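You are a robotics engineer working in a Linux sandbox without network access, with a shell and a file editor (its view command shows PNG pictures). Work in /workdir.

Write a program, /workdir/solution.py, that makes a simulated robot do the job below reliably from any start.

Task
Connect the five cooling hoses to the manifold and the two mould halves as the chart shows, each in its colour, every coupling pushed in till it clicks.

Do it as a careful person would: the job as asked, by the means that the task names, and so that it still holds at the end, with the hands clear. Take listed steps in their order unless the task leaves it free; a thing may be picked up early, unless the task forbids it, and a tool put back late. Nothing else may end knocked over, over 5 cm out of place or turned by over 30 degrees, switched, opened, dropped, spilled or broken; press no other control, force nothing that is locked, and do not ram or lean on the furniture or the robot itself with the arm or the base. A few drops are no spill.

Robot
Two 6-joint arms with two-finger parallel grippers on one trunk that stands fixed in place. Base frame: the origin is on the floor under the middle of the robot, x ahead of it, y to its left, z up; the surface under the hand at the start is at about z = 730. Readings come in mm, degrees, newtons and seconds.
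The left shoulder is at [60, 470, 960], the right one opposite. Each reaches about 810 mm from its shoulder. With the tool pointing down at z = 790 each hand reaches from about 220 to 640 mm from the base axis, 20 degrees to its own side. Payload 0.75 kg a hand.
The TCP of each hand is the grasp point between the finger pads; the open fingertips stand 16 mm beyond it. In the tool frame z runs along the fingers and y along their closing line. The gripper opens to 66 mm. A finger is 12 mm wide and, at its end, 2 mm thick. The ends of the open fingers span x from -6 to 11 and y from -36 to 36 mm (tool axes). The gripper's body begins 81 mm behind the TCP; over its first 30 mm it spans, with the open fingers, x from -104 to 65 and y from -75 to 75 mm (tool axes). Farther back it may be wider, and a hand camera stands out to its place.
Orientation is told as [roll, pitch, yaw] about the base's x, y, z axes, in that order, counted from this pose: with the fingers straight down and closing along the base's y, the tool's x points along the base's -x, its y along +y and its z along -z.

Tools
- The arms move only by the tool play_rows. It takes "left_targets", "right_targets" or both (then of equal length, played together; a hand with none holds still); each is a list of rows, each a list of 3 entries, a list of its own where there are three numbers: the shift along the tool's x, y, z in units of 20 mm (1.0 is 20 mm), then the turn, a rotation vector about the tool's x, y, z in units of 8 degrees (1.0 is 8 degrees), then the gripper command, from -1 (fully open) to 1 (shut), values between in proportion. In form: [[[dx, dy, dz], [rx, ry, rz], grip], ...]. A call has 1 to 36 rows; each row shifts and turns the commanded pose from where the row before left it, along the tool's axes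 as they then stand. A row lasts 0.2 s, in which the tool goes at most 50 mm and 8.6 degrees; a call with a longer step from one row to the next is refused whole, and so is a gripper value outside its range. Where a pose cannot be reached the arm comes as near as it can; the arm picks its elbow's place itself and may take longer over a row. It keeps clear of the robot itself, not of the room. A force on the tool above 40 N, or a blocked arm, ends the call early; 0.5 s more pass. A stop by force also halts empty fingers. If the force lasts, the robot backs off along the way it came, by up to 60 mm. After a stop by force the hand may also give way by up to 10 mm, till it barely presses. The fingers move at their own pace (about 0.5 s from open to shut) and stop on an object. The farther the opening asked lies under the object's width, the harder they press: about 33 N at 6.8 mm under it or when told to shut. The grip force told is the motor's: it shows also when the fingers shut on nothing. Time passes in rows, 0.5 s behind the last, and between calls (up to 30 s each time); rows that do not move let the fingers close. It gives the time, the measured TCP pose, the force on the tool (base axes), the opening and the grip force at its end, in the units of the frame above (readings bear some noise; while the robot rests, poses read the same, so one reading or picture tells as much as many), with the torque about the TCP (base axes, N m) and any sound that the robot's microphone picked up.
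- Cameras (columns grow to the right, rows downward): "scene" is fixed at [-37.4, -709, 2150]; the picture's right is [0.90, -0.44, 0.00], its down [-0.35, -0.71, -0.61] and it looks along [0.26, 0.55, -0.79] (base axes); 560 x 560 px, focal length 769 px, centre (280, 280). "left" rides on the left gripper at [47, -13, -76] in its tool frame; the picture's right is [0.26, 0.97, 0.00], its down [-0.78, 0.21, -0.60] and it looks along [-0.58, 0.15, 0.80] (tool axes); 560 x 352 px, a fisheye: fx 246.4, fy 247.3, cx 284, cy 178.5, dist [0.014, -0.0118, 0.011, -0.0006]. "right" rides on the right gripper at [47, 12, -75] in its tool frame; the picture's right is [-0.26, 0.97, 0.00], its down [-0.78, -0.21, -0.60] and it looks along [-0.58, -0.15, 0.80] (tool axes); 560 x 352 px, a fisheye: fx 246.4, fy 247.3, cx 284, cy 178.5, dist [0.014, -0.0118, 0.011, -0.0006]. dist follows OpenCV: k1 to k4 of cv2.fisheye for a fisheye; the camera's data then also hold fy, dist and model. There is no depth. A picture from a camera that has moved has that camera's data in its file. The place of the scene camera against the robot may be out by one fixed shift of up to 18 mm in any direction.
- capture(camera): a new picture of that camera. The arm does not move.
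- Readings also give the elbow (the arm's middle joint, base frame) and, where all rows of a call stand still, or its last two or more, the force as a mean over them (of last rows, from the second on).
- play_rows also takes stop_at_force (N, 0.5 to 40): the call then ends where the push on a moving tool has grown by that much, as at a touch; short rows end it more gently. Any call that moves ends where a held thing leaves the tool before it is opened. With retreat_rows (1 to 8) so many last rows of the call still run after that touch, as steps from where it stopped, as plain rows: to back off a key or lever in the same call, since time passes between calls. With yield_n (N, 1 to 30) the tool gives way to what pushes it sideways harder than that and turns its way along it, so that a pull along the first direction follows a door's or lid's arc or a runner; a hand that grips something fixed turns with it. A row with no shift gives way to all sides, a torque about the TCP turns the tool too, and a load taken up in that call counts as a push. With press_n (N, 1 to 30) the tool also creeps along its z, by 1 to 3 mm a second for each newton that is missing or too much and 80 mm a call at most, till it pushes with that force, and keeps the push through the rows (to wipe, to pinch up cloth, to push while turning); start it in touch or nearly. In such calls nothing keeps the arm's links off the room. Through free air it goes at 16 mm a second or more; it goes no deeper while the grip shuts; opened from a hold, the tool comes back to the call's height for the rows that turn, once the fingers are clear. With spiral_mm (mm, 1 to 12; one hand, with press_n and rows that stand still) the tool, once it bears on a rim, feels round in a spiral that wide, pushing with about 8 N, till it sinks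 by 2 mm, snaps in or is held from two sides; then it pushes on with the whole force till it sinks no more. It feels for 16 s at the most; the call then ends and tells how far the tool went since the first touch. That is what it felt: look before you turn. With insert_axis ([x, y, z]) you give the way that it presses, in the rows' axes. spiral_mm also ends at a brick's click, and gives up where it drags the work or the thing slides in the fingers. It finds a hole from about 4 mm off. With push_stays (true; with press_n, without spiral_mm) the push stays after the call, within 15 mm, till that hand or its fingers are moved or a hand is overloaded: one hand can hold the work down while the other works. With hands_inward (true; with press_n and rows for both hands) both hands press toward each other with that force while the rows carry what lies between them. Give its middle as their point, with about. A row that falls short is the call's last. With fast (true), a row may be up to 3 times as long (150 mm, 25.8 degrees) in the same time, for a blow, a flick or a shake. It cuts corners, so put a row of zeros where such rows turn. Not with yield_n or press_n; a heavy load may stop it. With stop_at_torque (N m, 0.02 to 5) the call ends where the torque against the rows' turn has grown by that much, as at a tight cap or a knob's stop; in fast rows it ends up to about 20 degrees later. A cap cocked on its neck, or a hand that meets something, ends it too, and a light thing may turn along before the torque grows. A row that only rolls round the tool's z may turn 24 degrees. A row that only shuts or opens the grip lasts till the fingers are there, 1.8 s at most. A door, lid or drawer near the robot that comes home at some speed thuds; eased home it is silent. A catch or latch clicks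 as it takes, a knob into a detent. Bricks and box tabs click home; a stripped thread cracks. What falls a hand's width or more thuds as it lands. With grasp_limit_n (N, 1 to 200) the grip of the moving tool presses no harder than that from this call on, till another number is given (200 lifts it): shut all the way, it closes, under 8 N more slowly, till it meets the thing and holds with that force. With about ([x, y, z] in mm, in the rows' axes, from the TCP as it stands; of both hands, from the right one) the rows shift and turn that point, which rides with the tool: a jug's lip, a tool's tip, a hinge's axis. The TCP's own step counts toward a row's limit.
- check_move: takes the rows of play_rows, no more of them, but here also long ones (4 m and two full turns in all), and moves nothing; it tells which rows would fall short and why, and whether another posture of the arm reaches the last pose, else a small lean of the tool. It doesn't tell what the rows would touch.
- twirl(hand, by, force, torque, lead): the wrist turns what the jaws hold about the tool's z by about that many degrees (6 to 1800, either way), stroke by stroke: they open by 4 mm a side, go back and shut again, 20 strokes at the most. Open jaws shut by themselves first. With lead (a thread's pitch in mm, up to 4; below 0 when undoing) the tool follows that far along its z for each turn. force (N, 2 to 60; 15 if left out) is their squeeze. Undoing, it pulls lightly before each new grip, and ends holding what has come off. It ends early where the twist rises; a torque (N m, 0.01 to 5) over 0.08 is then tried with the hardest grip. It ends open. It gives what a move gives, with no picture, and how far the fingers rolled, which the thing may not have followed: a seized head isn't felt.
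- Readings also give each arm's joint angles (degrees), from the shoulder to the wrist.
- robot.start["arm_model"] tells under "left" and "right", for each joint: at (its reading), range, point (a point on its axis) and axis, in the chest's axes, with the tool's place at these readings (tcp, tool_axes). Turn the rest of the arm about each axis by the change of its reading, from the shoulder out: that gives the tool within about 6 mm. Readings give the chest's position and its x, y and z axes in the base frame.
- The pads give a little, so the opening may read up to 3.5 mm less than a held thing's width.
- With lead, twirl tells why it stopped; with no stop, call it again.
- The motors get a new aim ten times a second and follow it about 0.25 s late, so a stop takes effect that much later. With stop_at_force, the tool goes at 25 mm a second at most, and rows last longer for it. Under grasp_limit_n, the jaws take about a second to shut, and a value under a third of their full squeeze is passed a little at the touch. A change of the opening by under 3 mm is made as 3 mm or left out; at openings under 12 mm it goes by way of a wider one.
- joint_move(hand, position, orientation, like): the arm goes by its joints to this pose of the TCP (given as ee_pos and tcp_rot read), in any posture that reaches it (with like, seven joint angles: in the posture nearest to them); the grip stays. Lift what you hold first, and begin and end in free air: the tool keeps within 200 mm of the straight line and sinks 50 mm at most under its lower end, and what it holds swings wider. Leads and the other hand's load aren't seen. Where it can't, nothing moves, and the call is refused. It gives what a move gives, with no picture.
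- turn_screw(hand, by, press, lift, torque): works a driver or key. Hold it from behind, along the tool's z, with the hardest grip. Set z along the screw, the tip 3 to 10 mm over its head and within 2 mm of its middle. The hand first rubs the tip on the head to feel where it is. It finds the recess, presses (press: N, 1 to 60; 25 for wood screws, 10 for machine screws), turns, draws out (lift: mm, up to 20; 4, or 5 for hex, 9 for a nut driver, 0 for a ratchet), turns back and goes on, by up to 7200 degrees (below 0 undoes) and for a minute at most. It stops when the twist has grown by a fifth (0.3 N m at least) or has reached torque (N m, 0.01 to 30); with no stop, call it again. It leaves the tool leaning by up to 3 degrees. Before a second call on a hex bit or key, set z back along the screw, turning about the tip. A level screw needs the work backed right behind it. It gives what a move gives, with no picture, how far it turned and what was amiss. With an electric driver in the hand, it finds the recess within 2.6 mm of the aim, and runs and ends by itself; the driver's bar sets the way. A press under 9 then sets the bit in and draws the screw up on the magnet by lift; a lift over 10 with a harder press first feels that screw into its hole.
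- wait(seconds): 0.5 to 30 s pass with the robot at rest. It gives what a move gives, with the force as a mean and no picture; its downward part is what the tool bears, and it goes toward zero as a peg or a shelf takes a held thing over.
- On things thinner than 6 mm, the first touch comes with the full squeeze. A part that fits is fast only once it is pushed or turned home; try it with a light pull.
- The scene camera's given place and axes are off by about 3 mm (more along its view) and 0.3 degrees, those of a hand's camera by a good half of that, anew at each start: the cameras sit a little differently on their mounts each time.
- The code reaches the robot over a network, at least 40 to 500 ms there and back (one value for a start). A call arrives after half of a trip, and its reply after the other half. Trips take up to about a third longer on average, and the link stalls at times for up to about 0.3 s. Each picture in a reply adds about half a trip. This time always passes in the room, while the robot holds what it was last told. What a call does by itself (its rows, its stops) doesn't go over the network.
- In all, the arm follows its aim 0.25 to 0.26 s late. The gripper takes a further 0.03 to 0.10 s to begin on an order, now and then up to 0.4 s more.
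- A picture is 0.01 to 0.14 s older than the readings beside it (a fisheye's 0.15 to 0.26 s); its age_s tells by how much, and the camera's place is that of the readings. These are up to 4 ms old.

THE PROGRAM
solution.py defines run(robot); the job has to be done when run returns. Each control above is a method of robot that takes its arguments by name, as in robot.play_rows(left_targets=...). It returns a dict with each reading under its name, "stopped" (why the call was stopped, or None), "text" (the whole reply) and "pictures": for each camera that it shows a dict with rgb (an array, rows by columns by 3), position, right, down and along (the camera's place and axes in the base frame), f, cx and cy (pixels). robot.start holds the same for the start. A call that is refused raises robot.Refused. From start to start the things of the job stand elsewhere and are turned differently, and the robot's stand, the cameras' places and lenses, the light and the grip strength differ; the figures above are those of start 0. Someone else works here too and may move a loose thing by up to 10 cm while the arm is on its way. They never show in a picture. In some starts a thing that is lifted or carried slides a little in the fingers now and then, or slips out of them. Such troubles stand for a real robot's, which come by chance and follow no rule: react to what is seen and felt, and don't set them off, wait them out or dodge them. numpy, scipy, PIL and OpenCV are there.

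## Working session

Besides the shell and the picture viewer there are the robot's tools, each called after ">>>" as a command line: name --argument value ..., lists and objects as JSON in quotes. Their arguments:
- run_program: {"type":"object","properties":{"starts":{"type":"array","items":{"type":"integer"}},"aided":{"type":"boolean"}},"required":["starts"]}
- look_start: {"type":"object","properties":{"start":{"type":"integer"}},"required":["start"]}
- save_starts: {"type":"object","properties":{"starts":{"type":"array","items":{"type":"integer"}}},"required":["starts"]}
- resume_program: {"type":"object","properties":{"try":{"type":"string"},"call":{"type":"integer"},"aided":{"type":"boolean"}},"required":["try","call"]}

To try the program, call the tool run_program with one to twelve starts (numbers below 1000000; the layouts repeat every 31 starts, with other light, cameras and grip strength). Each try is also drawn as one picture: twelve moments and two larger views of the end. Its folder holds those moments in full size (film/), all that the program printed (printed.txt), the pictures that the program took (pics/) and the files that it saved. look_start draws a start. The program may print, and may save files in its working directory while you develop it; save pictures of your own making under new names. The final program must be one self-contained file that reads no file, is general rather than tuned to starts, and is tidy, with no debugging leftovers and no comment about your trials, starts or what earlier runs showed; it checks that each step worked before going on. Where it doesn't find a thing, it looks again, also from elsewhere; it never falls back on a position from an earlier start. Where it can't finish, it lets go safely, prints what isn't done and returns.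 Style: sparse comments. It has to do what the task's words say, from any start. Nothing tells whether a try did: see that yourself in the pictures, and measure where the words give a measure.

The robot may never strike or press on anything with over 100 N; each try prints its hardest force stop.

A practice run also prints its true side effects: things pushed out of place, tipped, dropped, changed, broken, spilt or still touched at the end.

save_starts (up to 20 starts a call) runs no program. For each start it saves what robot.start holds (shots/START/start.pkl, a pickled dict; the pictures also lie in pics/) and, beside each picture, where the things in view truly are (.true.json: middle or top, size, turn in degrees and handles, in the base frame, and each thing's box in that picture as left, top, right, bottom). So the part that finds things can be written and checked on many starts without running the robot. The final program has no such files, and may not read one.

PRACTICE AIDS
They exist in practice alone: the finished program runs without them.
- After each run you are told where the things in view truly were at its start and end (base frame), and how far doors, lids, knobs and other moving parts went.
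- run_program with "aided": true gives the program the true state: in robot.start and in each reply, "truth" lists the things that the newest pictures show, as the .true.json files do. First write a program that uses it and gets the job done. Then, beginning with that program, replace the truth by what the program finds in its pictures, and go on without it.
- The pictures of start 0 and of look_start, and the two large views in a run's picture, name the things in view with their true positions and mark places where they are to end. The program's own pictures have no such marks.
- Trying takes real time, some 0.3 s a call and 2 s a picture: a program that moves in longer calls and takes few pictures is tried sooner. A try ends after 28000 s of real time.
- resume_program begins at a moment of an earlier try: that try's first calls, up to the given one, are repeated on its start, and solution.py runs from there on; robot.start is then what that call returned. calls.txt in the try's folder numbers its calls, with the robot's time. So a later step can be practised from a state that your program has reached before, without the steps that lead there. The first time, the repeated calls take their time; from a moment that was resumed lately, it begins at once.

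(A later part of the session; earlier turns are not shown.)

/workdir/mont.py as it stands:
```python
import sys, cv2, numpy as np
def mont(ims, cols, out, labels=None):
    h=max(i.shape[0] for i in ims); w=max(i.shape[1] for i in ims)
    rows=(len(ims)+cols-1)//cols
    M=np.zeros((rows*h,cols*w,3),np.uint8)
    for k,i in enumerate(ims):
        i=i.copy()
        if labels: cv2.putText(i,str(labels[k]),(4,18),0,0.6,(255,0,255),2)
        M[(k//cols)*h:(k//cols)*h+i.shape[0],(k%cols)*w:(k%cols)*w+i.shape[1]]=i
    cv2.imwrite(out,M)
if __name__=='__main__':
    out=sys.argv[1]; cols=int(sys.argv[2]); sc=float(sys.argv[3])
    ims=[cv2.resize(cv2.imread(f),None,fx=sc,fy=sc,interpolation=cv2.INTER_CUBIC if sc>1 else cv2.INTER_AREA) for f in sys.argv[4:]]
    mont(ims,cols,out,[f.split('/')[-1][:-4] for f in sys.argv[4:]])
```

```bash
cd /workdir; cat > src/a_geo.py <<'E'
"""Connects the five cooling hoses of the cup mould as its chart shows."""
import numpy as np
import cv2
from scipy import ndimage as ndi
from scipy.spatial import cKDTree
from scipy.spatial.transform import Rotation

SIDES = ('left', 'right')
UP = np.array([0., 0., 1.])
TOOL_DOWN = np.diag([-1., 1., -1.])
JOINTS = [0, 1, 3, 4, 5, 6]


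# ---------------------------------------------------------------- geometry

def unit(v):
    v = np.asarray(v, float)
    return v / (np.linalg.norm(v, axis=-1, keepdims=True) + 1e-12)


def norm(v):
    return np.linalg.norm(v, axis=-1)


def rot(w):
    return cv2.Rodrigues(np.asarray(w, float))[0]


def rotvec(R):
    return Rotation.from_matrix(R).as_rotvec()


def rpy(roll, pitch, yaw):
    return Rotation.from_euler('xyz', [roll, pitch, yaw], degrees=True).as_matrix() @ TOOL_DOWN


def heading(yaw, rise=0.):
    return np.array([np.cos(yaw) * np.cos(rise), np.sin(yaw) * np.cos(rise), np.sin(rise)])


def wrap(a):
    return (a + np.pi) % (2 * np.pi) - np.pi


def angle(a, b):
    return np.degrees(np.arccos(np.clip(np.sum(unit(a) * unit(b), -1), -1, 1)))


def cross(a, b):
    return np.stack([a[..., 1] * b[..., 2] - a[..., 2] * b[..., 1],
                     a[..., 2] * b[..., 0] - a[..., 0] * b[..., 2],
                     a[..., 0] * b[..., 1] - a[..., 1] * b[..., 0]], -1)


class Chain:
    """Kinematics of one arm, from the robot's own description."""

    def __init__(self, model, chest):
        self.at = np.radians(np.array(model['at'])[JOINTS])
        self.limits = np.radians(np.array(model['range'])[JOINTS])
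        self.points = np.array(model['point'])[JOINTS] + chest
        self.axes = unit(np.array(model['axis'])[JOINTS])
        self.p = np.array(model['tcp']) + chest
        self.R = Rotation.from_matrix(np.array(model['tool_axes']).T).as_matrix()

    def frames(self, q):
        R, t, axes, points = np.eye(3), np.zeros(3), [], []
        for a, c, turn in zip(self.axes, self.points, q - self.at):
            axes.append(R @ a)
            points.append(R @ c + t)
            Ri = rot(a * turn)
            t = t + R @ (c - Ri @ c)
            R = R @ Ri
        return R @ self.p + t, R @ self.R, np.array(axes), np.array(points)

    def fk(self, q):
        return self.frames(q)[:2]

    def ik(self, p, R, q, rounds=40):
        """Joints near q for the pose, and how far they miss it (mm)."""
        weight = np.array([1, 1, 1, 200, 200, 200.])
        for _ in range(rounds):
            a, B, axes, points = self.frames(q)
            e = np.r_[p - a, cv2.Rodrigues(R @ B.T)[0].ravel()] * weight
            if np.abs(e).max() < .02:
                break
            J = np.vstack([cross(axes, a - points).T, axes.T]) * weight[:, None]
            d = np.linalg.solve(J.T @ J + 30 * np.eye(6), J.T @ e)
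            q = np.clip(q + d * min(1, .4 / np.abs(d).max()), *self.limits.T)
        return q, norm(e)


class View:
    """One picture with its lens and the camera's pose."""

    def __init__(self, name, data):
        self.name, self.rgb = name, data['rgb']
        self.p = np.array(data['position'], float)
        self.R = Rotation.from_matrix(np.array([data['right'], data['down'], data['along']]).T).as_matrix()
        self.told = self.p, self.R
        self.f = np.array([data['f'], data.get('fy', data['f'])], float)
        self.c = np.array([data['cx'], data['cy']], float)
        self.k = data['dist'] if data.get('model') == 'fisheye' else None

    def _bend(self, t):
        t2, k = t * t, self.k
        return 1 + t2 * (k[0] + t2 * (k[1] + t2 * (k[2] + t2 * k[3])))

    def pixels(self, Q):
        if self.k is None:
            return Q[..., :2] / np.maximum(Q[..., 2:], 1.) * self.f + self.c
        r = np.hypot(Q[..., 0], Q[..., 1]) + 1e-9
        t = np.minimum(np.arctan2(r, Q[..., 2]), 1.6)
        return Q[..., :2] * (t * self._bend(t) / r)[..., None] * self.f + self.c

    def project(self, P):
        return self.pixels((np.asarray(P, float) - self.p) @ self.R)

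    def rays(self, uv):
        x = (np.asarray(uv, float) - self.c) / self.f
        if self.k is None:
            return unit(np.concatenate([x, np.ones(x.shape[:-1] + (1,))], -1)) @ self.R.T
        r = norm(x) + 1e-9
        t = r
        for _ in range(5):
            t = r / self._bend(t)
        return np.concatenate([x * (np.sin(t) / r)[..., None], np.cos(t)[..., None]], -1) @ self.R.T

    def on_plane(self, uv, point, normal=UP):
        d = self.rays(uv)
        along = d @ normal
        along = np.where(np.abs(along) < 1e-6, 1e-6, along)
        return self.p + d * (((point - self.p) @ normal) / along)[..., None]
E
cat > src/x_old.py <<'E'

# ---- experiment helpers
import pickle
np.set_printoptions(linewidth=200,suppress=True,precision=1)
OFF=np.array([0,44,146,190,234,278,368,412,456,500.]); NAMES='AB1234CDEF'
def rings(rgb):
    f=cv2.GaussianBlur(rgb.astype(np.float32),(0,0),.6); r,g,b=f[...,0],f[...,1],f[...,2]
    y=(np.minimum(r,g)-b)/(np.maximum(r,g)+25); out=[]
    m=(y>.2).astype(np.uint8)
    cs,h=cv2.findContours(m,cv2.RETR_CCOMP,cv2.CHAIN_APPROX_NONE)
    for c,hh in zip(cs,h[0] if h is not None else []):
        if hh[3]>=0 or len(c)<20: continue
        (cx,cy),(a,b_),ang=cv2.fitEllipse(c); A=cv2.contourArea(c)
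        if a<3 or abs(A/(np.pi*a*b_/4)-1)>.06 or a/b_<.35: continue
        v=cv2.getRectSubPix(f,(1,1),(cx,cy))[0,0]
        M=np.zeros(m.shape,np.uint8); cv2.drawContours(M,[c],-1,1,-1)
        if v[0]>.75*np.percentile(r[M>0],70): continue
        out.append((cx,cy,a+1,b_+1))
    return np.array(out).reshape(-1,4)
def to_rpy(R): return Rotation.from_matrix(R@TOOL_DOWN).as_euler('xyz',degrees=True)
class X:
    def __init__(s,robot,S,state=None):
        s.r=robot; s.last=robot.start; s.log=[('start',{},robot.start,None)]; s.grip={'left':-1,'right':-1}; s.S=S
        s.cmd={h:s.read(h) for h in s.grip}; s.out=open('out.txt','w')
        s.dq={h:np.zeros(6) for h in s.grip}; s.obs={h:[] for h in s.grip}
        if state: s.__dict__.update(state)
        else: s.kin={h:Chain(robot.start['arm_model'][h],np.array([0,0,960.])) for h in s.grip}
    def state(s): return {k:getattr(s,k) for k in ('kin','dq','obs','cmd','grip')}
    def pr(s,*a): print(*a,file=s.out,flush=True)
    def call(s,name,**k):
        o=getattr(s.r,name)(**k)
        if 'left_ee_pos' in o: s.last=o
        s.log.append((name,k,o,dict(cmd=dict(s.cmd),dq=dict(s.dq),grip=dict(s.grip))))
        return o
    def read(s,h): return np.array(s.last[h+'_ee_pos'],float),rpy(*s.last[h+'_tcp_rot'])
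    def q(s,h): return s.kin[h].ik(*s.read(h),np.radians(np.array(s.last[h+'_joint angles'])[JOINTS]),3)[0]
    def pose(s,h): return s.kin[h].fk(s.q(h)+s.dq[h])
    def rows(s,p0,Ra,p1,Rb,g,step=30,astep=7):
        w=rotvec(Ra.T@Rb); n=max(1,int(np.ceil(max(norm(p1-p0)/step,np.degrees(norm(w))/astep))))
        out=[];R=Ra
        for i in range(n):
            out.append([(R.T@(p1-p0)/n/20).tolist(),(np.degrees(w)/n/8).tolist(),g]); R=R@rot(w/n)
        return out
    def raw(s,h,p,R,step=30,astep=7,hold=1,tag='',**k):
        p0,Ra=s.cmd[h]; s.cmd[h]=(p,R)
        rows=s.rows(p0,Ra,p,R,s.grip[h],step,astep)+[[[0,0,0],[0,0,0],s.grip[h]]]*hold
        for i in range(0,len(rows),36): o=s.call('play_rows',**{h+'_targets':rows[i:i+36]},**k)
        s.show(h,tag); return o
    def move(s,h,p,R,fix=0,**k):
        p=np.array(p,float); K=s.kin[h]; q=s.q(h); p0,Ra=s.pose(h); w=rotvec(Ra.T@R)
        for t in (.25,.5,.75,1): q,e=K.ik(p0+(p-p0)*t,Ra@rot(w*t),q)
        if e>1: s.pr('IK miss',e)
        qt=q-s.dq[h]; qc=qt.copy()
        o=s.raw(h,*K.fk(qc),tag='move %s %s'%(p,to_rpy(R)),**k)
        for i in range(fix):
            e=qt-s.q(h); qc=qc+e; o=s.raw(h,*K.fk(qc),tag='  fix e=%s'%np.round(np.degrees(e)*10))
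        return o
    def rel(s,h,d,**k): return s.raw(h,s.cmd[h][0]+d,s.cmd[h][1],tag='rel %s'%np.array(d),**k)
    def jaws(s,h,w,**k):
        s.grip[h]=float(np.clip(1-w/33,-1,1))
        o=s.call('play_rows',**{h+'_targets':[[[0,0,0],[0,0,0],s.grip[h]]]},**k); s.show(h,'jaws %s'%w); return o
    def show(s,h,tag=''):
        o=s.last; p,R=s.pose(h)
        s.pr(len(s.log)-1,tag,'->',h[0],p,to_rpy(R),'lag',s.cmd[h][0]-s.read(h)[0],'F',o[h+'_contact_force'],'w',o[h+'_gripper_width'],o[h+'_finger_force'],o['stopped'] or '',{k:v for k,v in o.items() if not k.startswith(('left','right','chest')) and k not in('stopped','text','clock','truth','pictures','arm_model')} or '')
    def cap(s,c):
        o=s.call('capture',camera=c); s.truth=o.get('truth'); return o
    def place(s,h,v,q,dq):
        K=s.kin[h]; a,A=K.fk(q); b,B=K.fk(q+dq); D=B@A.T; v.p=b+D@(v.told[0]-a); v.R=D@v.told[1]
    def calib(s,h):
        v=View(h,s.cap(h)['pictures'][h]); s.obs[h].append((v,s.q(h),rings(v.rgb)[:,:2]))
        v.rgb=None
    def solve(s,h):
        from scipy.optimize import least_squares
        sg=np.radians([1,1,1,2.5,2.5,4]); rng=np.random.default_rng(0)
        def err(dq):
            out=[]
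            for v,q,r in s.obs[h]:
                s.place(h,v,q,dq); d=v.project(s.S)[None]-r[:,None]; out+=list(d[np.arange(len(r)),norm(d).argmin(1)])
            q=s.obs[h][0][1]; K=s.kin[h]
            return np.r_[np.ravel(out),dq/sg,(K.fk(q+dq)[0]-K.fk(q)[0])/4]
        best=min((least_squares(err,rng.normal(0,1,6)*sg*.3*(i>0),loss='cauchy',f_scale=2,x_scale=sg) for i in range(6)),key=lambda r:r.cost)
        s.dq[h]=best.x; s.pr('calib',h,np.degrees(best.x),'n',len(best.fun)//2,'mad',np.median(np.abs(best.fun)))
    def survey(s):
        y0=s.S[0,1]; x0=s.S[0,0]
        s.move('right',[280,-330,980],rpy(0,0,0))
        for p,a in (((-110,-80,900),(0,-5,0)),((-70,-130,850),(-10,-30,0)),((-130,-230,870),(-15,-25,-25)),((-60,-260,850),(-20,-25,0)),((-110,-30,860),(0,-20,-40))):
            s.move('left',[x0+p[0],y0+p[1],p[2]],rpy(*a)); s.calib('left')
        s.solve('left'); s.move('left',[280,430,980],rpy(0,0,0))
        for p,a in (((-130,-500,900),(10,-5,0)),((-70,-450,850),(20,-30,0)),((-130,-380,870),(25,-25,25)),((-70,-400,850),(25,-25,0)),((-110,-540,860),(0,-20,40))):
            s.move('right',[x0+p[0],y0+p[1],p[2]],rpy(*a)); s.calib('right')
        s.solve('right'); s.move('right',[280,-330,980],rpy(0,0,0))
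    def couplings(s,colour=''):
        out=[]
        for t in s.truth:
            if t['name'].endswith('coupling') and t['name'].startswith(colour):
                out.append((np.array(t['centre']),t['yaw'],t['tilt']))
        return out
    def save(s): pickle.dump(s.log,open('log.pkl','wb'))
def grasp_R(yaw,pitch,roll=0):
    return rot(UP*np.radians(yaw))@rot([np.radians(roll),0,0])@rpy(0,-pitch,0)
def row(x0,y0): return np.c_[np.full(10,x0),y0-OFF,np.full(10,775.)]
E
cat > src/e3.py <<'E'
def run(robot):
    x=X(robot,row(509,424)); h='left'
    try:
        x.survey(); pickle.dump(x.state(),open('state.pkl','wb'))
        c=np.array([403,385,738.]); yaw=89; a=heading(np.radians(yaw)); pitch=25
        R=grasp_R(yaw,pitch); g=c-2*a-R[:,2]*7
        x.jaws(h,36)
        x.move(h,g+[0,0,70],R); x.cap(h)
        x.move(h,g+[0,0,25],R,fix=2); x.cap(h)
        x.move(h,g+[0,0,6],R,fix=1); x.cap(h)
        for i in range(6): x.rel(h,[0,0,-2.5])
        x.cap(h); x.jaws(h,0); x.cap(h)
        x.move(h,g+[0,0,60],R); x.cap(h); x.cap('scene'); x.pr(x.couplings('red'))
        R=grasp_R(0,pitch); S=x.S[1]
        x.move(h,S+[-70,0,50],R,step=15,astep=5); x.cap(h); x.cap('scene'); x.pr(x.couplings('red'))
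        x.move(h,S+[-40,0,40],R); x.cap(h)
        x.move(h,S+[-60,0,6],R,fix=2); x.cap(h)
        x.move(h,S+[-40,0,6],R,fix=2); x.cap(h); x.cap('scene'); x.pr(x.couplings('red'))
    finally: x.save()
E
cat src/a_geo.py src/x_old.py src/e3.py > solution.py
```

```text
(no output)
```

>>> run_program --starts '[1]' --aided true

```text
start 1: the program crashed; ended at 40 s after 23 calls; force stops 0; side effects: none; picture: runs/005_start1/film.png
truly, at the start (base frame, mm): blue hose middle [290.0, 245.0, 734.0]; blue hose coupling middle [299.0, 479.0, 738.0], turned 178.0 degrees; blue hose coupling middle [284.0, 11.0, 738.0], turned -2.0 degrees; blue hose middle [341.0, 71.0, 734.0]; blue hose coupling middle [330.0, 305.0, 738.0], turned -177.0 degrees; blue hose coupling middle [355.0, -162.0, 738.0], turned 3.0 degrees; red hose middle [350.0, 243.0, 735.0]; red hose coupling middle [344.0, 477.0, 738.0], turned -178.0 degrees; red hose coupling middle [358.0, 9.0, 738.0], turned 2.0 degrees; red hose middle [398.0, 151.0, 735.0]; red hose coupling middle [403.0, 385.0, 738.0], turned 179.0 degrees; red hose coupling middle [395.0, -83.0, 738.0], turned -1.0 degrees; yellow hose middle [462.0, 104.0, 735.0]; yellow hose coupling middle [450.0, 253.0, 738.0], turned 5.0 degrees; yellow hose coupling middle [475.0, -44.0, 738.0], turned -174.0 degrees; green riser block middle [320.0, -295.0, 755.0], turned -90.0 degrees
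truly, at the end (base frame, mm): blue hose middle [290.0, 245.0, 734.0]; blue hose coupling middle [299.0, 479.0, 738.0], turned 178.0 degrees; blue hose coupling middle [284.0, 11.0, 738.0], turned -2.0 degrees; blue hose middle [341.0, 71.0, 734.0]; blue hose coupling middle [330.0, 305.0, 738.0], turned -177.0 degrees; blue hose coupling middle [355.0, -162.0, 738.0], turned 3.0 degrees; red hose middle [350.0, 243.0, 735.0]; red hose coupling middle [344.0, 477.0, 738.0], turned -178.0 degrees; red hose coupling middle [358.0, 9.0, 738.0], turned 2.0 degrees; red hose middle [398.0, 151.0, 735.0]; red hose coupling middle [403.0, 385.0, 738.0], turned 179.0 degrees; red hose coupling middle [395.0, -83.0, 738.0], turned -1.0 degrees; yellow hose middle [462.0, 104.0, 735.0]; yellow hose coupling middle [450.0, 253.0, 738.0], turned 5.0 degrees; yellow hose coupling middle [475.0, -44.0, 738.0], turned -174.0 degrees; green riser block middle [320.0, -295.0, 755.0], turned -90.0 degrees
Traceback (most recent call last):
  File "solution.py", line 238, in run
    x.survey(); pickle.dump(x.state(),open('state.pkl','wb'))
                ~~~~~~~~~~~^^^^^^^^^^^^^^^^^^^^^^^^^^^^^^^^^^
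_pickle.PicklingError: Can't pickle <class '<run_path>.Chain'>: import of module '<run_path>' failed
```

>>> run_program --starts '[1]' --aided true

```text
start 1: the program ran to its end; ended at 85 s after 59 calls; force stops 1, the hardest at 48 N; side effects: ch red3 a is still touched; picture: runs/006_start1/film.png
truly, at the start (base frame, mm): blue hose middle [290.0, 245.0, 734.0]; blue hose coupling middle [299.0, 479.0, 738.0], turned 178.0 degrees; blue hose coupling middle [284.0, 11.0, 738.0], turned -2.0 degrees; blue hose middle [341.0, 71.0, 734.0]; blue hose coupling middle [330.0, 305.0, 738.0], turned -177.0 degrees; blue hose coupling middle [355.0, -162.0, 738.0], turned 3.0 degrees; red hose middle [350.0, 243.0, 735.0]; red hose coupling middle [344.0, 477.0, 738.0], turned -178.0 degrees; red hose coupling middle [358.0, 9.0, 738.0], turned 2.0 degrees; red hose middle [398.0, 151.0, 735.0]; red hose coupling middle [403.0, 385.0, 738.0], turned 179.0 degrees; red hose coupling middle [395.0, -83.0, 738.0], turned -1.0 degrees; yellow hose middle [462.0, 104.0, 735.0]; yellow hose coupling middle [450.0, 253.0, 738.0], turned 5.0 degrees; yellow hose coupling middle [475.0, -44.0, 738.0], turned -174.0 degrees; green riser block middle [320.0, -295.0, 755.0], turned -90.0 degrees
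truly, at the end (base frame, mm): blue hose middle [290.0, 245.0, 734.0]; blue hose coupling middle [299.0, 479.0, 738.0], turned 178.0 degrees; blue hose coupling middle [284.0, 11.0, 738.0], turned -2.0 degrees; blue hose middle [340.0, 71.0, 735.0]; blue hose coupling middle [328.0, 305.0, 738.0], turned -177.0 degrees; blue hose coupling middle [354.0, -162.0, 738.0], turned 3.0 degrees; red hose middle [349.0, 243.0, 734.0]; red hose coupling middle [342.0, 477.0, 738.0], turned 2.0 degrees; red hose coupling middle [356.0, 9.0, 738.0], turned -179.0 degrees; red hose middle [365.0, 226.0, 747.0]; red hose coupling middle [478.0, 379.0, 767.0], turned 93.0 degrees; red hose coupling middle [384.0, 5.0, 738.0], turned 11.0 degrees; yellow hose middle [462.0, 104.0, 735.0]; yellow hose coupling middle [450.0, 253.0, 738.0], turned 5.0 degrees; yellow hose coupling middle [475.0, -44.0, 738.0], turned -174.0 degrees; green riser block middle [320.0, -295.0, 755.0], turned -90.0 degrees
```

```bash
cd /workdir; tail -n +16 runs/006_start1/out.txt | cut -c1-260; python3 mont.py v/a.png 4 1 $(ls runs/006_start1/pics/*.png | tail -n 13)
```

```text
24 jaws 36 -> l [278.3 429.3 978.2] [-0.2  0.2  0. ] lag [1.7 0.6 1.8] F [-0.6, -0.5, -0.8] w 35.9 0.1  
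25 move [402.9 380.  814.3] [ -0. -25.  89.] -> l [402.6 382.8 815.2] [  0.1 -25.2  89.1] lag [ 0.3 -2.8 -0.9] F [-4.6, 2.8, 1.4] w 35.9 0.1  
27 move [402.9 380.  769.3] [ -0. -25.  89.] -> l [404.5 381.5 771.4] [  0.1 -25.1  89.2] lag [-1.6 -1.5 -2.1] F [-3.0, 1.8, 2.7] w 35.9 0.1  
28   fix e=[ 3.  1.  3. -2. -5.  4.] -> l [406.  379.2 770.6] [ -0.5 -24.6  89.2] lag [-4.7 -0.6 -3.4] F [0.6, 0.4, 2.0] w 35.9 0.1  
29   fix e=[ 2.  1.  3. -0.  2.  2.] -> l [403.6 379.8 769. ] [ -0.3 -25.   89.3] lag [-5.3 -0.3 -3. ] F [0.0, -0.4, 1.6] w 35.9 0.1  
31 move [402.9 380.  750.3] [ -0. -25.  89.] -> l [402.1 379.3 752. ] [  0.6 -25.   88.5] lag [ 0.8  0.7 -1.6] F [-4.0, 2.1, 2.2] w 35.9 0.0  
32   fix e=[-1.  2.  2. -5. -6.  8.] -> l [404.5 378.6 751.2] [ -0.4 -24.7  89.1] lag [-0.7  2.1 -2.4] F [-1.6, -0.1, 1.3] w 35.9 0.0  
34 rel [ 0.   0.  -2.5] -> l [404.8 378.8 751.1] [ -0.5 -24.7  89.2] lag [-1.   2.  -4.8] F [-5.1, 0.3, 7.4] w 36.4 1.0  
35 rel [ 0.   0.  -2.5] -> l [405.  378.9 751. ] [ -0.6 -24.8  89.2] lag [-1.2  1.9 -7.2] F [-4.5, -1.4, 12.5] w 36.4 1.9  
36 rel [ 0.   0.  -2.5] -> l [405.6 378.9 750.6] [ -0.7 -24.9  89.3] lag [-1.8  1.9 -9.3] F [-6.8, -0.4, 20.7] w 36.9 3.1  
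37 rel [ 0.   0.  -2.5] -> l [405.9 378.9 750.6] [ -0.8 -25.   89.2] lag [ -2.1   1.9 -11.8] F [-10.9, 0.7, 27.5] w 37.2 4.5  
38 rel [ 0.   0.  -2.5] -> l [406.  378.9 750.6] [ -0.8 -25.1  89.2] lag [ -2.2   1.9 -14.3] F [-11.7, 1.0, 29.8] w 37.4 4.2  
39 rel [ 0.   0.  -2.5] -> l [406.  378.9 750.6] [ -0.9 -25.2  89.2] lag [ -2.2   1.9 -16.8] F [-14.0, 1.8, 36.6] w 37.7 5.5  
41 jaws 0 -> l [408.6 377.9 751.2] [ -1.5 -25.2  90. ] lag [ -4.8   2.9 -17.5] F [3.7, -1.8, 2.4] w 33.5 0.2 stopped in row 1 (left hand): the force on the tool passed its limit at 48 N (the readings are from after the stop); the commanded pose is now the meas
43 move [402.9 380.  804.3] [ -0. -25.  89.] -> l [399.9 380.4 814.2] [  0.9 -26.1  88.8] lag [  3.   -0.4 -10. ] F [2.1, -1.1, -4.3] w 14.3 33.0  {'stops so far': '1, the hardest at 48 N'}
[(array([344., 477., 738.]), -178.0, 90), (array([358.,   9., 738.]), 2.0, 90), (array([401., 387., 802.]), 177.0, 90), (array([395., -74., 738.]), -1.0, 90)]
46 move [439. 380. 825.] [  0. -25.   0.] -> l [435.8 374.5 837.7] [  0.8 -24.3  -0.4] lag [  3.    5.3 -12.8] F [5.4, -3.3, -3.5] w 14.3 33.2  {'stops so far': '1, the hardest at 48 N'}
[(array([342., 477., 738.]), 2.0, 90), (array([355.,   9., 738.]), -178.0, 90), (array([444., 375., 825.]), 96.0, 88), (array([382.,   3., 738.]), -165.0, 90)]
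49 move [469. 380. 815.] [  0. -25.   0.] -> l [463.1 374.5 829.9] [  0.6 -24.3  -0.5] lag [  5.8   5.3 -15.1] F [-5.7, 0.0, 0.5] w 14.3 33.2  {'stops so far': '1, the hardest at 48 N'}
51 move [449. 380. 781.] [  0. -25.   0.] -> l [449.8 378.9 799.9] [  0.5 -24.9  -0. ] lag [ -1.    0.9 -19. ] F [1.1, 0.2, 2.9] w 14.3 33.1  {'stops so far': '1, the hardest at 48 N'}
52   fix e=[  -4.   31.    6. -101.  -34.  100.] -> l [443.7 374.7 780.8] [ -0.9 -24.2  -0.3] lag [  0.3   3.4 -19.7] F [-0.7, -1.0, 0.1] w 14.3 33.2  {'stops so far': '1, the hardest at 48 N'}
53   fix e=[ -4.   4.  -5. -68.   4.  66.] -> l [445.2 378.8 778.5] [ -0.2 -24.3  -0.1] lag [  3.8   3.4 -17.5] F [-2.5, -0.2, 1.9] w 14.3 33.9  {'stops so far': '1, the hardest at 48 N'}
55 move [469. 380. 781.] [  0. -25.   0.] -> l [460.5 377.1 789.4] [  0.7 -23.3  -0.3] lag [ 8.3  2.7 -8.6] F [0.3, 0.0, -4.9] w 14.3 32.8  {'stops so far': '1, the hardest at 48 N'}
56   fix e=[-10.  20.  -3. -64. -33.  58.] -> l [469.4 376.7 788.3] [ -0.7 -25.6  -0.5] lag [  6.    4.2 -16.5] F [-3.5, 1.0, 3.0] w 14.3 33.1  {'stops so far': '1, the hardest at 48 N'}
57   fix e=[ -1.  12.  -3. -38.   3.  43.] -> l [468.9 378.7 780. ] [ -0.3 -25.1  -0. ] lag [  5.7   5.  -15.7] F [-3.2, 1.1, 3.5] w 14.3 33.0  {'stops so far': '1, the hardest at 48 N'}
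[(array([342., 477., 738.]), 3.0, 90), (array([356.,   9., 738.]), -179.0, 90), (array([478., 379., 767.]), 93.0, 89), (array([384.,   5., 738.]), 11.0, 89)]
```

View /workdir/v/a.png

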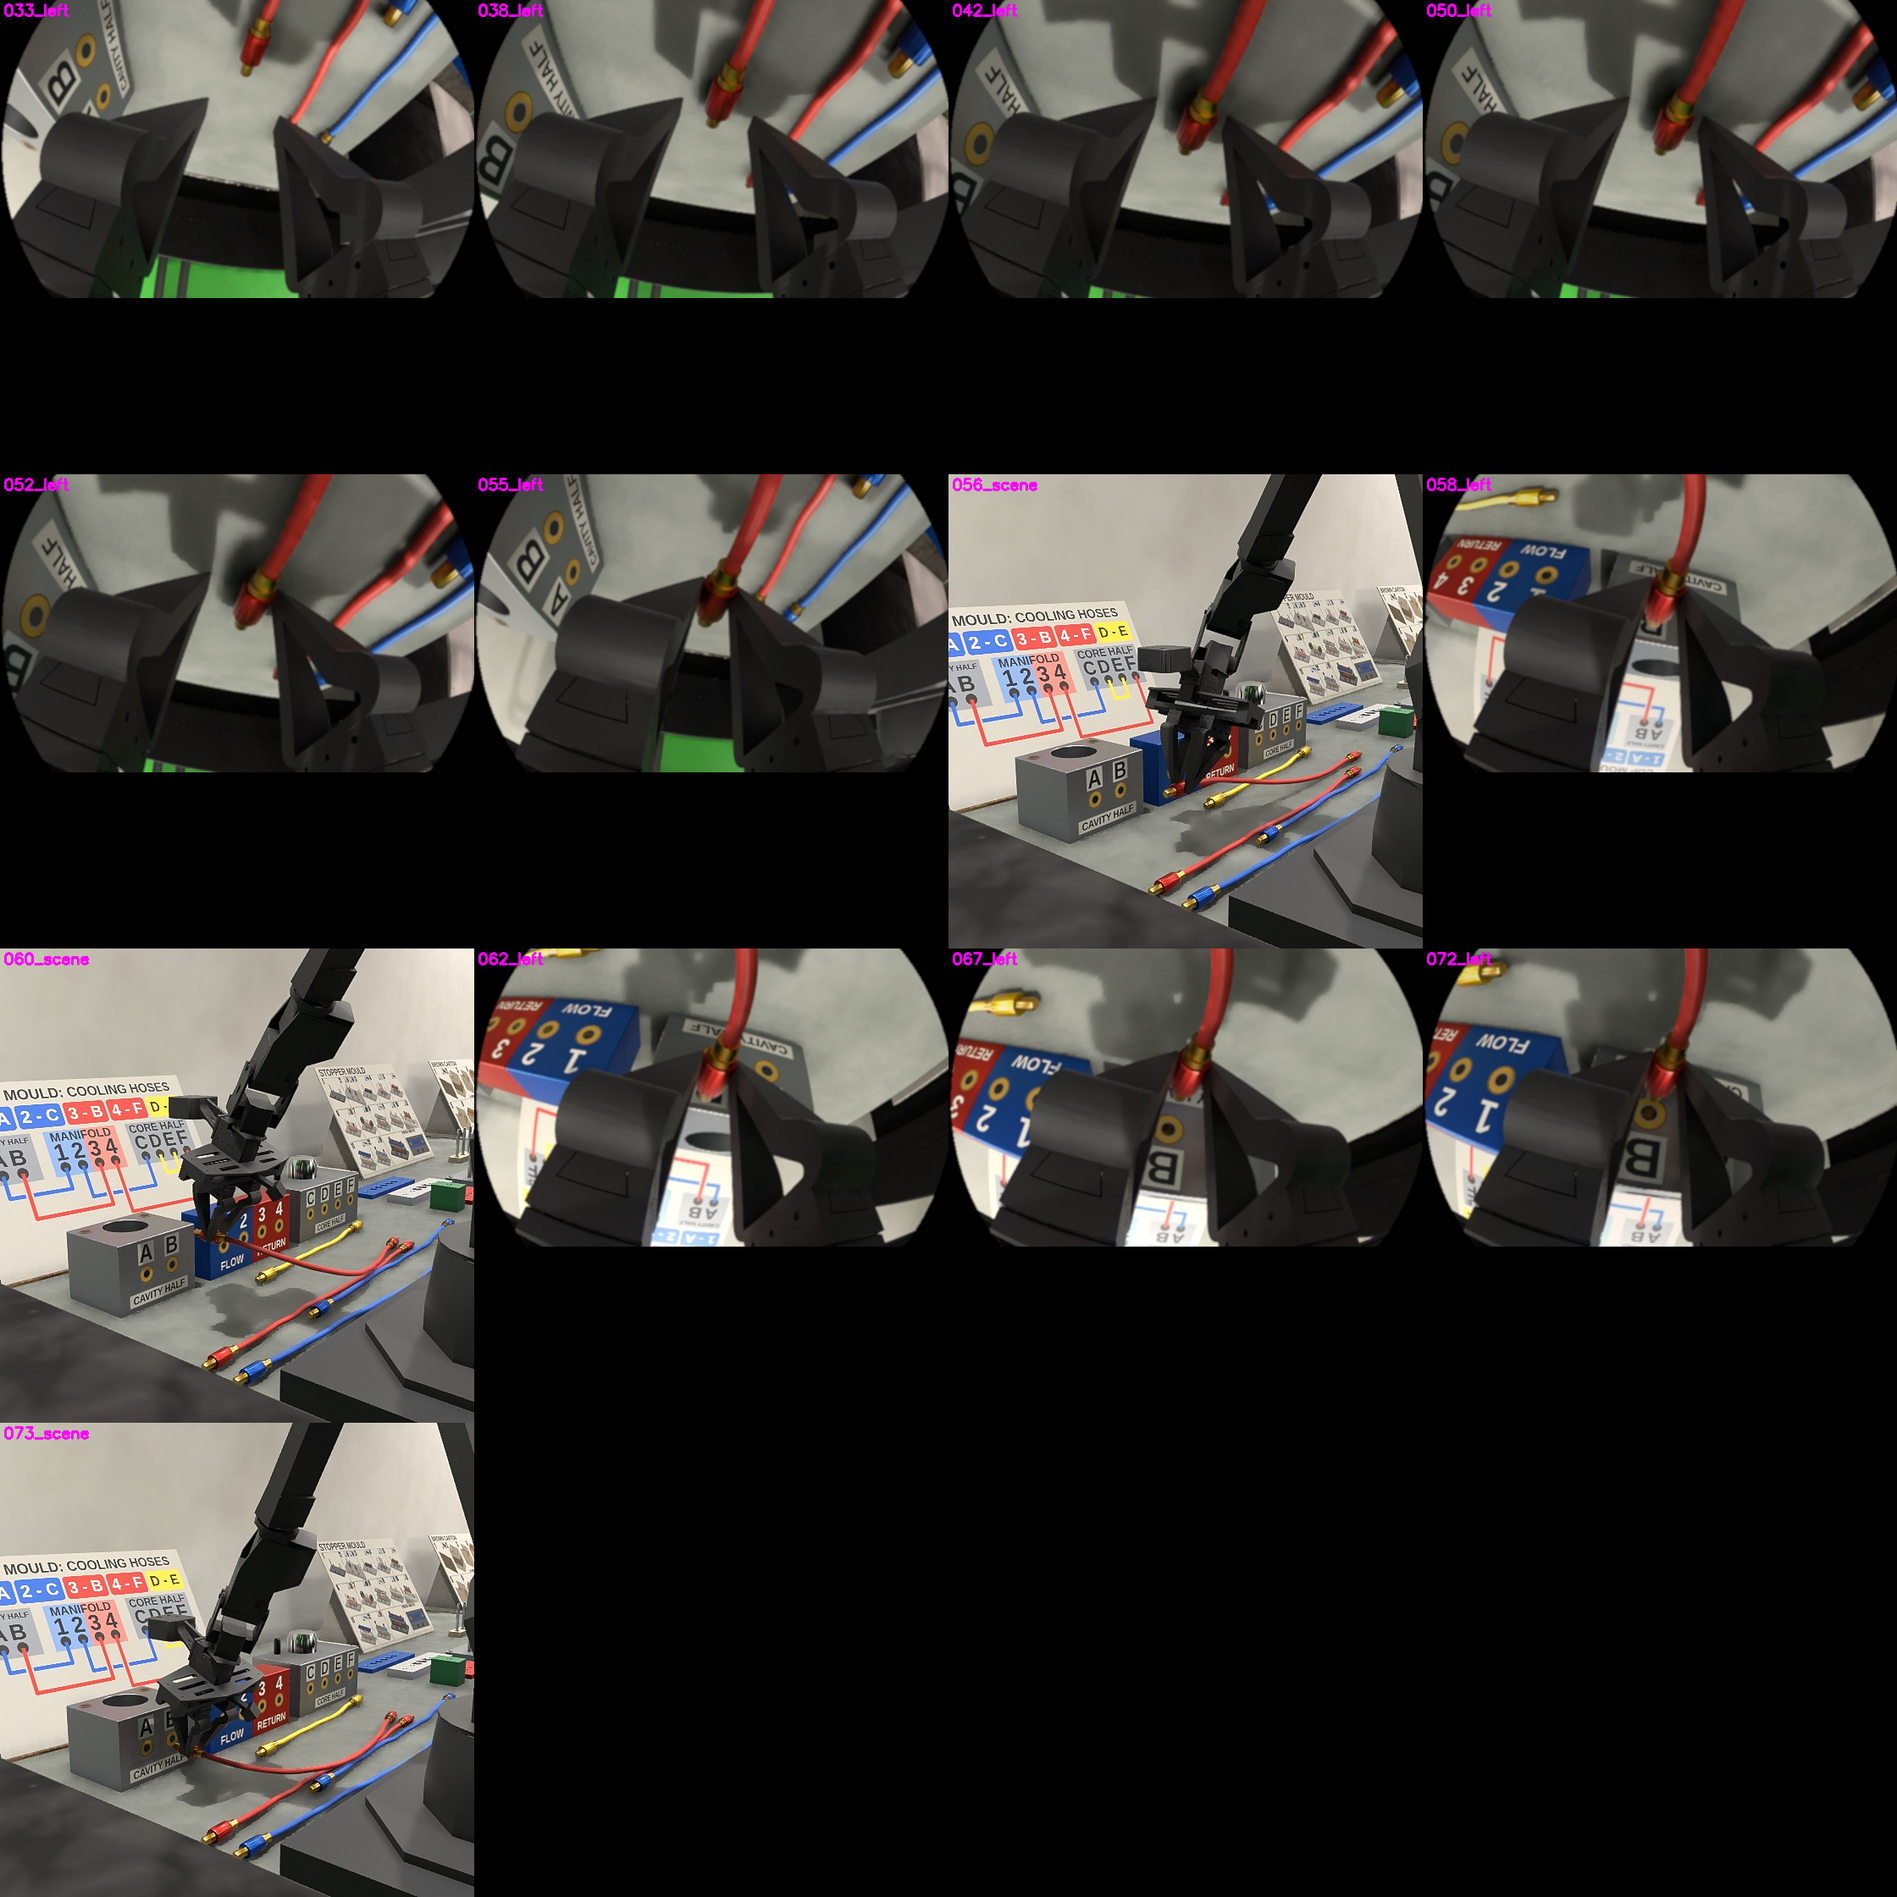

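```bash
cd /workdir; python3 -c "
import cv2,numpy as np,pickle
from mont import mont
mont([cv2.resize(cv2.imread(f'runs/006_start1/pics/{n}_left.png')[70:260,210:360],None,fx=3.5,fy=3.5,interpolation=cv2.INTER_CUBIC) for n in ('050','055','067','072')],4,'v/a.png')
L=pickle.load(open('runs/006_start1/log.pkl','rb')); print(L[41][2]['stopped'])
"
```

```text
stopped in row 1 (left hand): the force on the tool passed its limit at 48 N (the readings are from after the stop); the commanded pose is now the measured one
```

View /workdir/v/a.png

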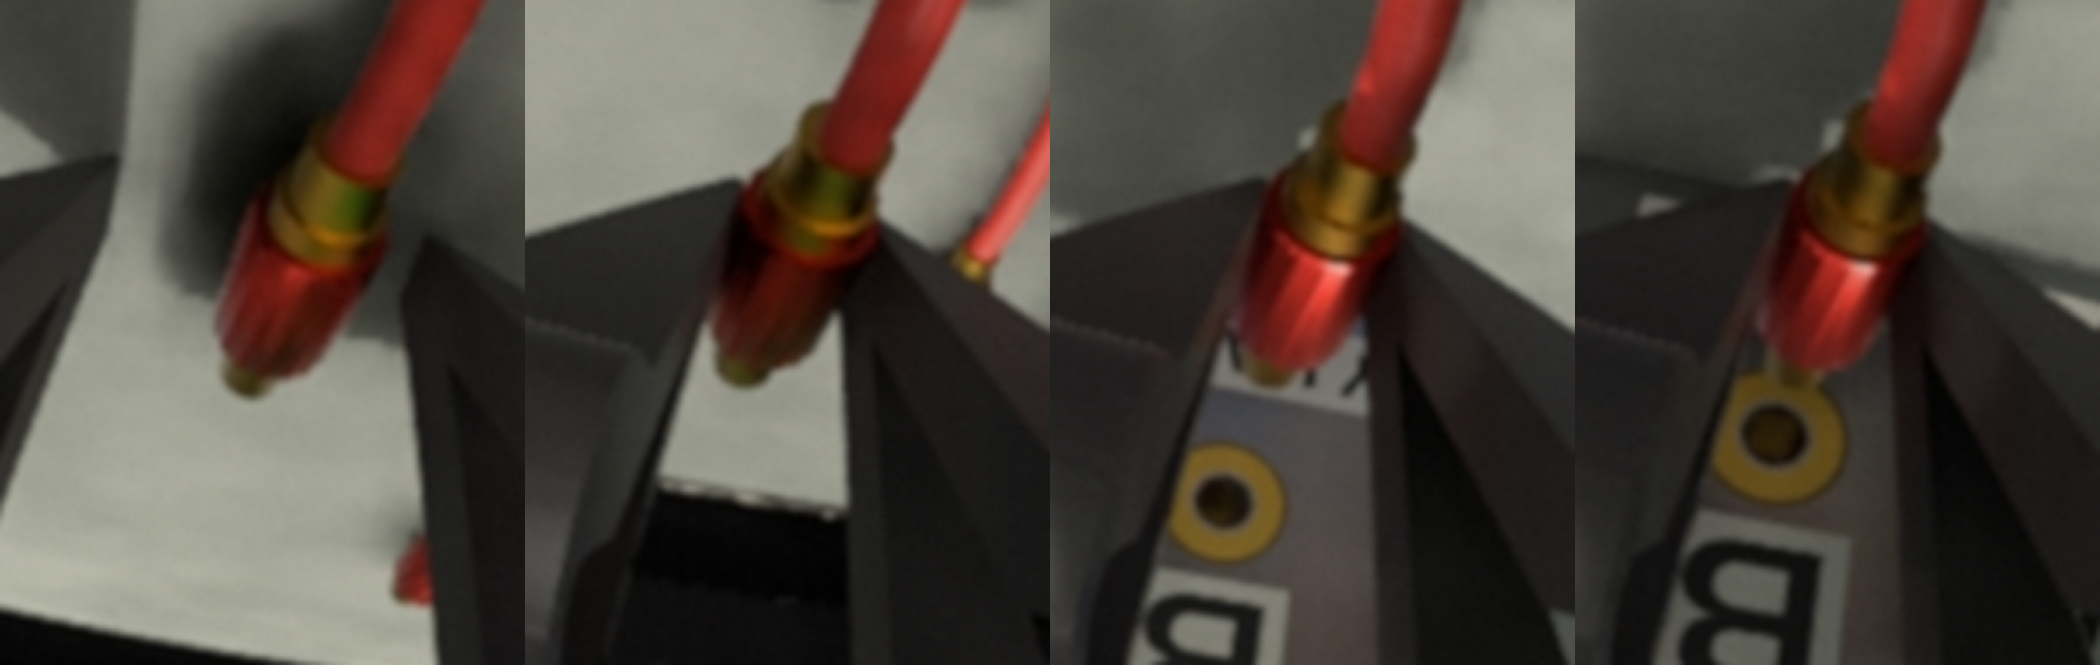

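```bash
cd /workdir; cat > mkres.py <<'E'
import sys,pickle,numpy as np
run,call=sys.argv[1],int(sys.argv[2])
L=pickle.load(open(run+'/log.pkl','rb')); st=L[call][3]
am=pickle.load(open(sys.argv[3]+'/log.pkl','rb'))[0][2]['arm_model'] if len(sys.argv)>3 else L[0][2]['arm_model']
print('AM=',repr(am))
print("STATE=dict(kin={h:Chain(AM[h],np.array([0,0,960.])) for h in AM},dq={h:np.array(v) for h,v in %r.items()},cmd={h:(np.array(a),np.array(b)) for h,(a,b) in %r.items()},grip=%r)"%({h:v.tolist() for h,v in st['dq'].items()},{h:(a.tolist(),b.tolist()) for h,(a,b) in st['cmd'].items()},st['grip']))
E
cat > src/e4.py <<'E'
def run(robot):
    x=X(robot,row(509,424),STATE); h='left'
    def tr(): x.cap(h); x.pr('   ',[c for c in x.couplings('red') if c[0][2]>745])
    try:
        x.rel(h,[-10,0,0]); x.rel(h,[0,0,6]); x.rel(h,[5,0,0]); x.rel(h,[5,0,0]); tr()
        for i in range(4): x.rel(h,[2.5,0,0])
        tr()
        for i in range(4): x.rel(h,[2.5,0,0])
        tr()
        for i in range(4): x.rel(h,[2.5,0,0])
        tr(); x.pr(x.last['text']); x.cap('scene')
    finally: x.save()
E
(cat src/a_geo.py src/x_old.py; python3 mkres.py runs/006_start1 57; cat src/e4.py) > solution.py
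```

```text
(no output)
```

>>> resume_program --try "006_start1" --call 57 --aided true

```text
start 1: the program ran to its end; ended at 108 s after 21 calls; force stops 1, the hardest at 48 N; side effects: ch red3 a is still touched; picture: runs/007_start1/film.png
truly, at the start (base frame, mm): blue hose middle [290.0, 245.0, 734.0]; blue hose coupling middle [299.0, 479.0, 738.0], turned 178.0 degrees; blue hose coupling middle [284.0, 11.0, 738.0], turned -2.0 degrees; blue hose middle [341.0, 71.0, 734.0]; blue hose coupling middle [330.0, 305.0, 738.0], turned -177.0 degrees; blue hose coupling middle [355.0, -162.0, 738.0], turned 3.0 degrees; red hose middle [350.0, 243.0, 735.0]; red hose coupling middle [344.0, 477.0, 738.0], turned -178.0 degrees; red hose coupling middle [358.0, 9.0, 738.0], turned 2.0 degrees; red hose middle [398.0, 151.0, 735.0]; red hose coupling middle [403.0, 385.0, 738.0], turned 179.0 degrees; red hose coupling middle [395.0, -83.0, 738.0], turned -1.0 degrees; yellow hose middle [462.0, 104.0, 735.0]; yellow hose coupling middle [450.0, 253.0, 738.0], turned 5.0 degrees; yellow hose coupling middle [475.0, -44.0, 738.0], turned -174.0 degrees; green riser block middle [320.0, -295.0, 755.0], turned -90.0 degrees
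truly, at the end (base frame, mm): blue hose middle [290.0, 245.0, 734.0]; blue hose coupling middle [299.0, 479.0, 738.0], turned 178.0 degrees; blue hose coupling middle [284.0, 11.0, 738.0], turned -2.0 degrees; blue hose middle [340.0, 71.0, 735.0]; blue hose coupling middle [328.0, 305.0, 738.0], turned -177.0 degrees; blue hose coupling middle [353.0, -162.0, 738.0], turned 3.0 degrees; red hose middle [349.0, 243.0, 735.0]; red hose coupling middle [342.0, 477.0, 738.0], turned 2.0 degrees; red hose coupling middle [355.0, 9.0, 738.0], turned -178.0 degrees; red hose middle [368.0, 226.0, 742.0]; red hose coupling middle [483.0, 379.0, 759.0], turned 61.0 degrees; red hose coupling middle [384.0, 5.0, 738.0], turned 10.0 degrees; yellow hose middle [462.0, 104.0, 735.0]; yellow hose coupling middle [450.0, 253.0, 738.0], turned 5.0 degrees; yellow hose coupling middle [475.0, -44.0, 738.0], turned -174.0 degrees; green riser block middle [320.0, -295.0, 755.0], turned -90.0 degrees
```

```bash
cd /workdir; grep -v -E '^(left|right|chest|clock)' runs/007_start1/out.txt | sed 's/{.stops so far.*//' | cut -c1-220; python3 -c "
import cv2,numpy as np,glob
from mont import mont
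F=sorted(glob.glob('runs/007_start1/pics/*left.png'))[-4:]
mont([cv2.resize(cv2.imread(f)[70:260,210:360],None,fx=2.5,fy=2.5,interpolation=cv2.INTER_CUBIC) for f in F]+[cv2.resize(cv2.imread(sorted(glob.glob('runs/007_start1/pics/*scene.png'))[-1])[280:440,140:265],None,fx=3,fy=3)],5,'v/a.png')"
```

```text
1 rel [-10   0   0] -> l [462.3 381.5 776. ] [ -0.3 -24.7   0.9] lag [  2.3   2.2 -11.7] F [4.2, -1.1, -5.3] w 14.3 33.2  
2 rel [0 0 6] -> l [462.1 381.5 780.9] [ -0.3 -24.6   0.8] lag [  2.4   2.2 -10.7] F [4.5, -1.9, -5.2] w 14.3 32.6  
3 rel [5 0 0] -> l [462.3 380.9 781.4] [ -0.2 -24.2   0.6] lag [  7.2   2.7 -11.2] F [-3.1, 0.7, -2.1] w 14.3 33.5  
4 rel [5 0 0] -> l [468.8 378.9 785.5] [ -0.4 -24.8   0.3] lag [  5.7   4.8 -15.3] F [-4.9, 0.2, 0.4] w 14.3 32.5  
    [(array([477., 379., 772.]), 94.0, 89)]
6 rel [2.5 0.  0. ] -> l [471.6 378.5 785.9] [ -0.4 -24.9   0.3] lag [  5.5   5.2 -15.6] F [-4.4, 0.3, 0.6] w 14.3 33.0  
7 rel [2.5 0.  0. ] -> l [473.9 378.3 786.1] [ -0.4 -24.8   0.3] lag [  5.6   5.3 -15.8] F [-5.7, 0.2, 0.8] w 14.3 33.7  
8 rel [2.5 0.  0. ] -> l [474.9 378.8 785.4] [ -0.3 -24.6   0.1] lag [  7.2   4.8 -15.1] F [-6.7, 0.5, 2.6] w 14.3 33.1  
9 rel [2.5 0.  0. ] -> l [474.8 379.1 784.2] [ -0.2 -24.2   0.1] lag [  9.7   4.5 -13.9] F [-11.1, 0.3, 2.7] w 14.3 33.7  
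    [(array([483., 379., 771.]), 96.0, 88)]
11 rel [2.5 0.  0. ] -> l [475.1 379.1 782.6] [ -0.  -23.7   0. ] lag [ 11.9   4.4 -12.3] F [-13.0, 1.7, 3.6] w 14.3 33.9  
12 rel [2.5 0.  0. ] -> l [474.9 378.9 781.6] [  0.1 -23.4   0.1] lag [ 14.6   4.6 -11.3] F [-16.0, 1.0, 4.9] w 14.3 33.0  
13 rel [2.5 0.  0. ] -> l [474.9 379.  780.4] [  0.2 -23.1  -0.1] lag [ 17.1   4.5 -10.1] F [-17.4, 1.3, 5.5] w 14.3 33.1  
14 rel [2.5 0.  0. ] -> l [475.5 378.8 778.6] [  0.3 -22.7  -0.3] lag [19.1  4.7 -8.3] F [-19.4, 2.4, 5.3] w 14.3 33.1  
    [(array([483., 379., 765.]), 89.0, 90)]
16 rel [2.5 0.  0. ] -> l [476.  378.7 776.9] [  0.4 -22.2  -0.2] lag [21.1  4.7 -6.6] F [-22.6, 1.1, 5.4] w 14.3 32.3  
17 rel [2.5 0.  0. ] -> l [476.6 378.9 775.1] [  0.6 -21.8  -0.3] lag [23.   4.5 -4.8] F [-24.4, 2.9, 5.4] w 14.3 32.4  
18 rel [2.5 0.  0. ] -> l [476.7 378.6 774.1] [  0.7 -21.4  -0.4] lag [25.4  4.8 -3.8] F [-26.0, 2.9, 5.9] w 14.3 33.0  
19 rel [2.5 0.  0. ] -> l [477.5 378.4 771.3] [  0.8 -21.   -0.4] lag [27.1  5.  -0.9] F [-26.2, 3.3, 3.9] w 14.3 32.8  
    [(array([483., 379., 759.]), 61.0, 98)]
stops so far: 1, the hardest at 48 N
```

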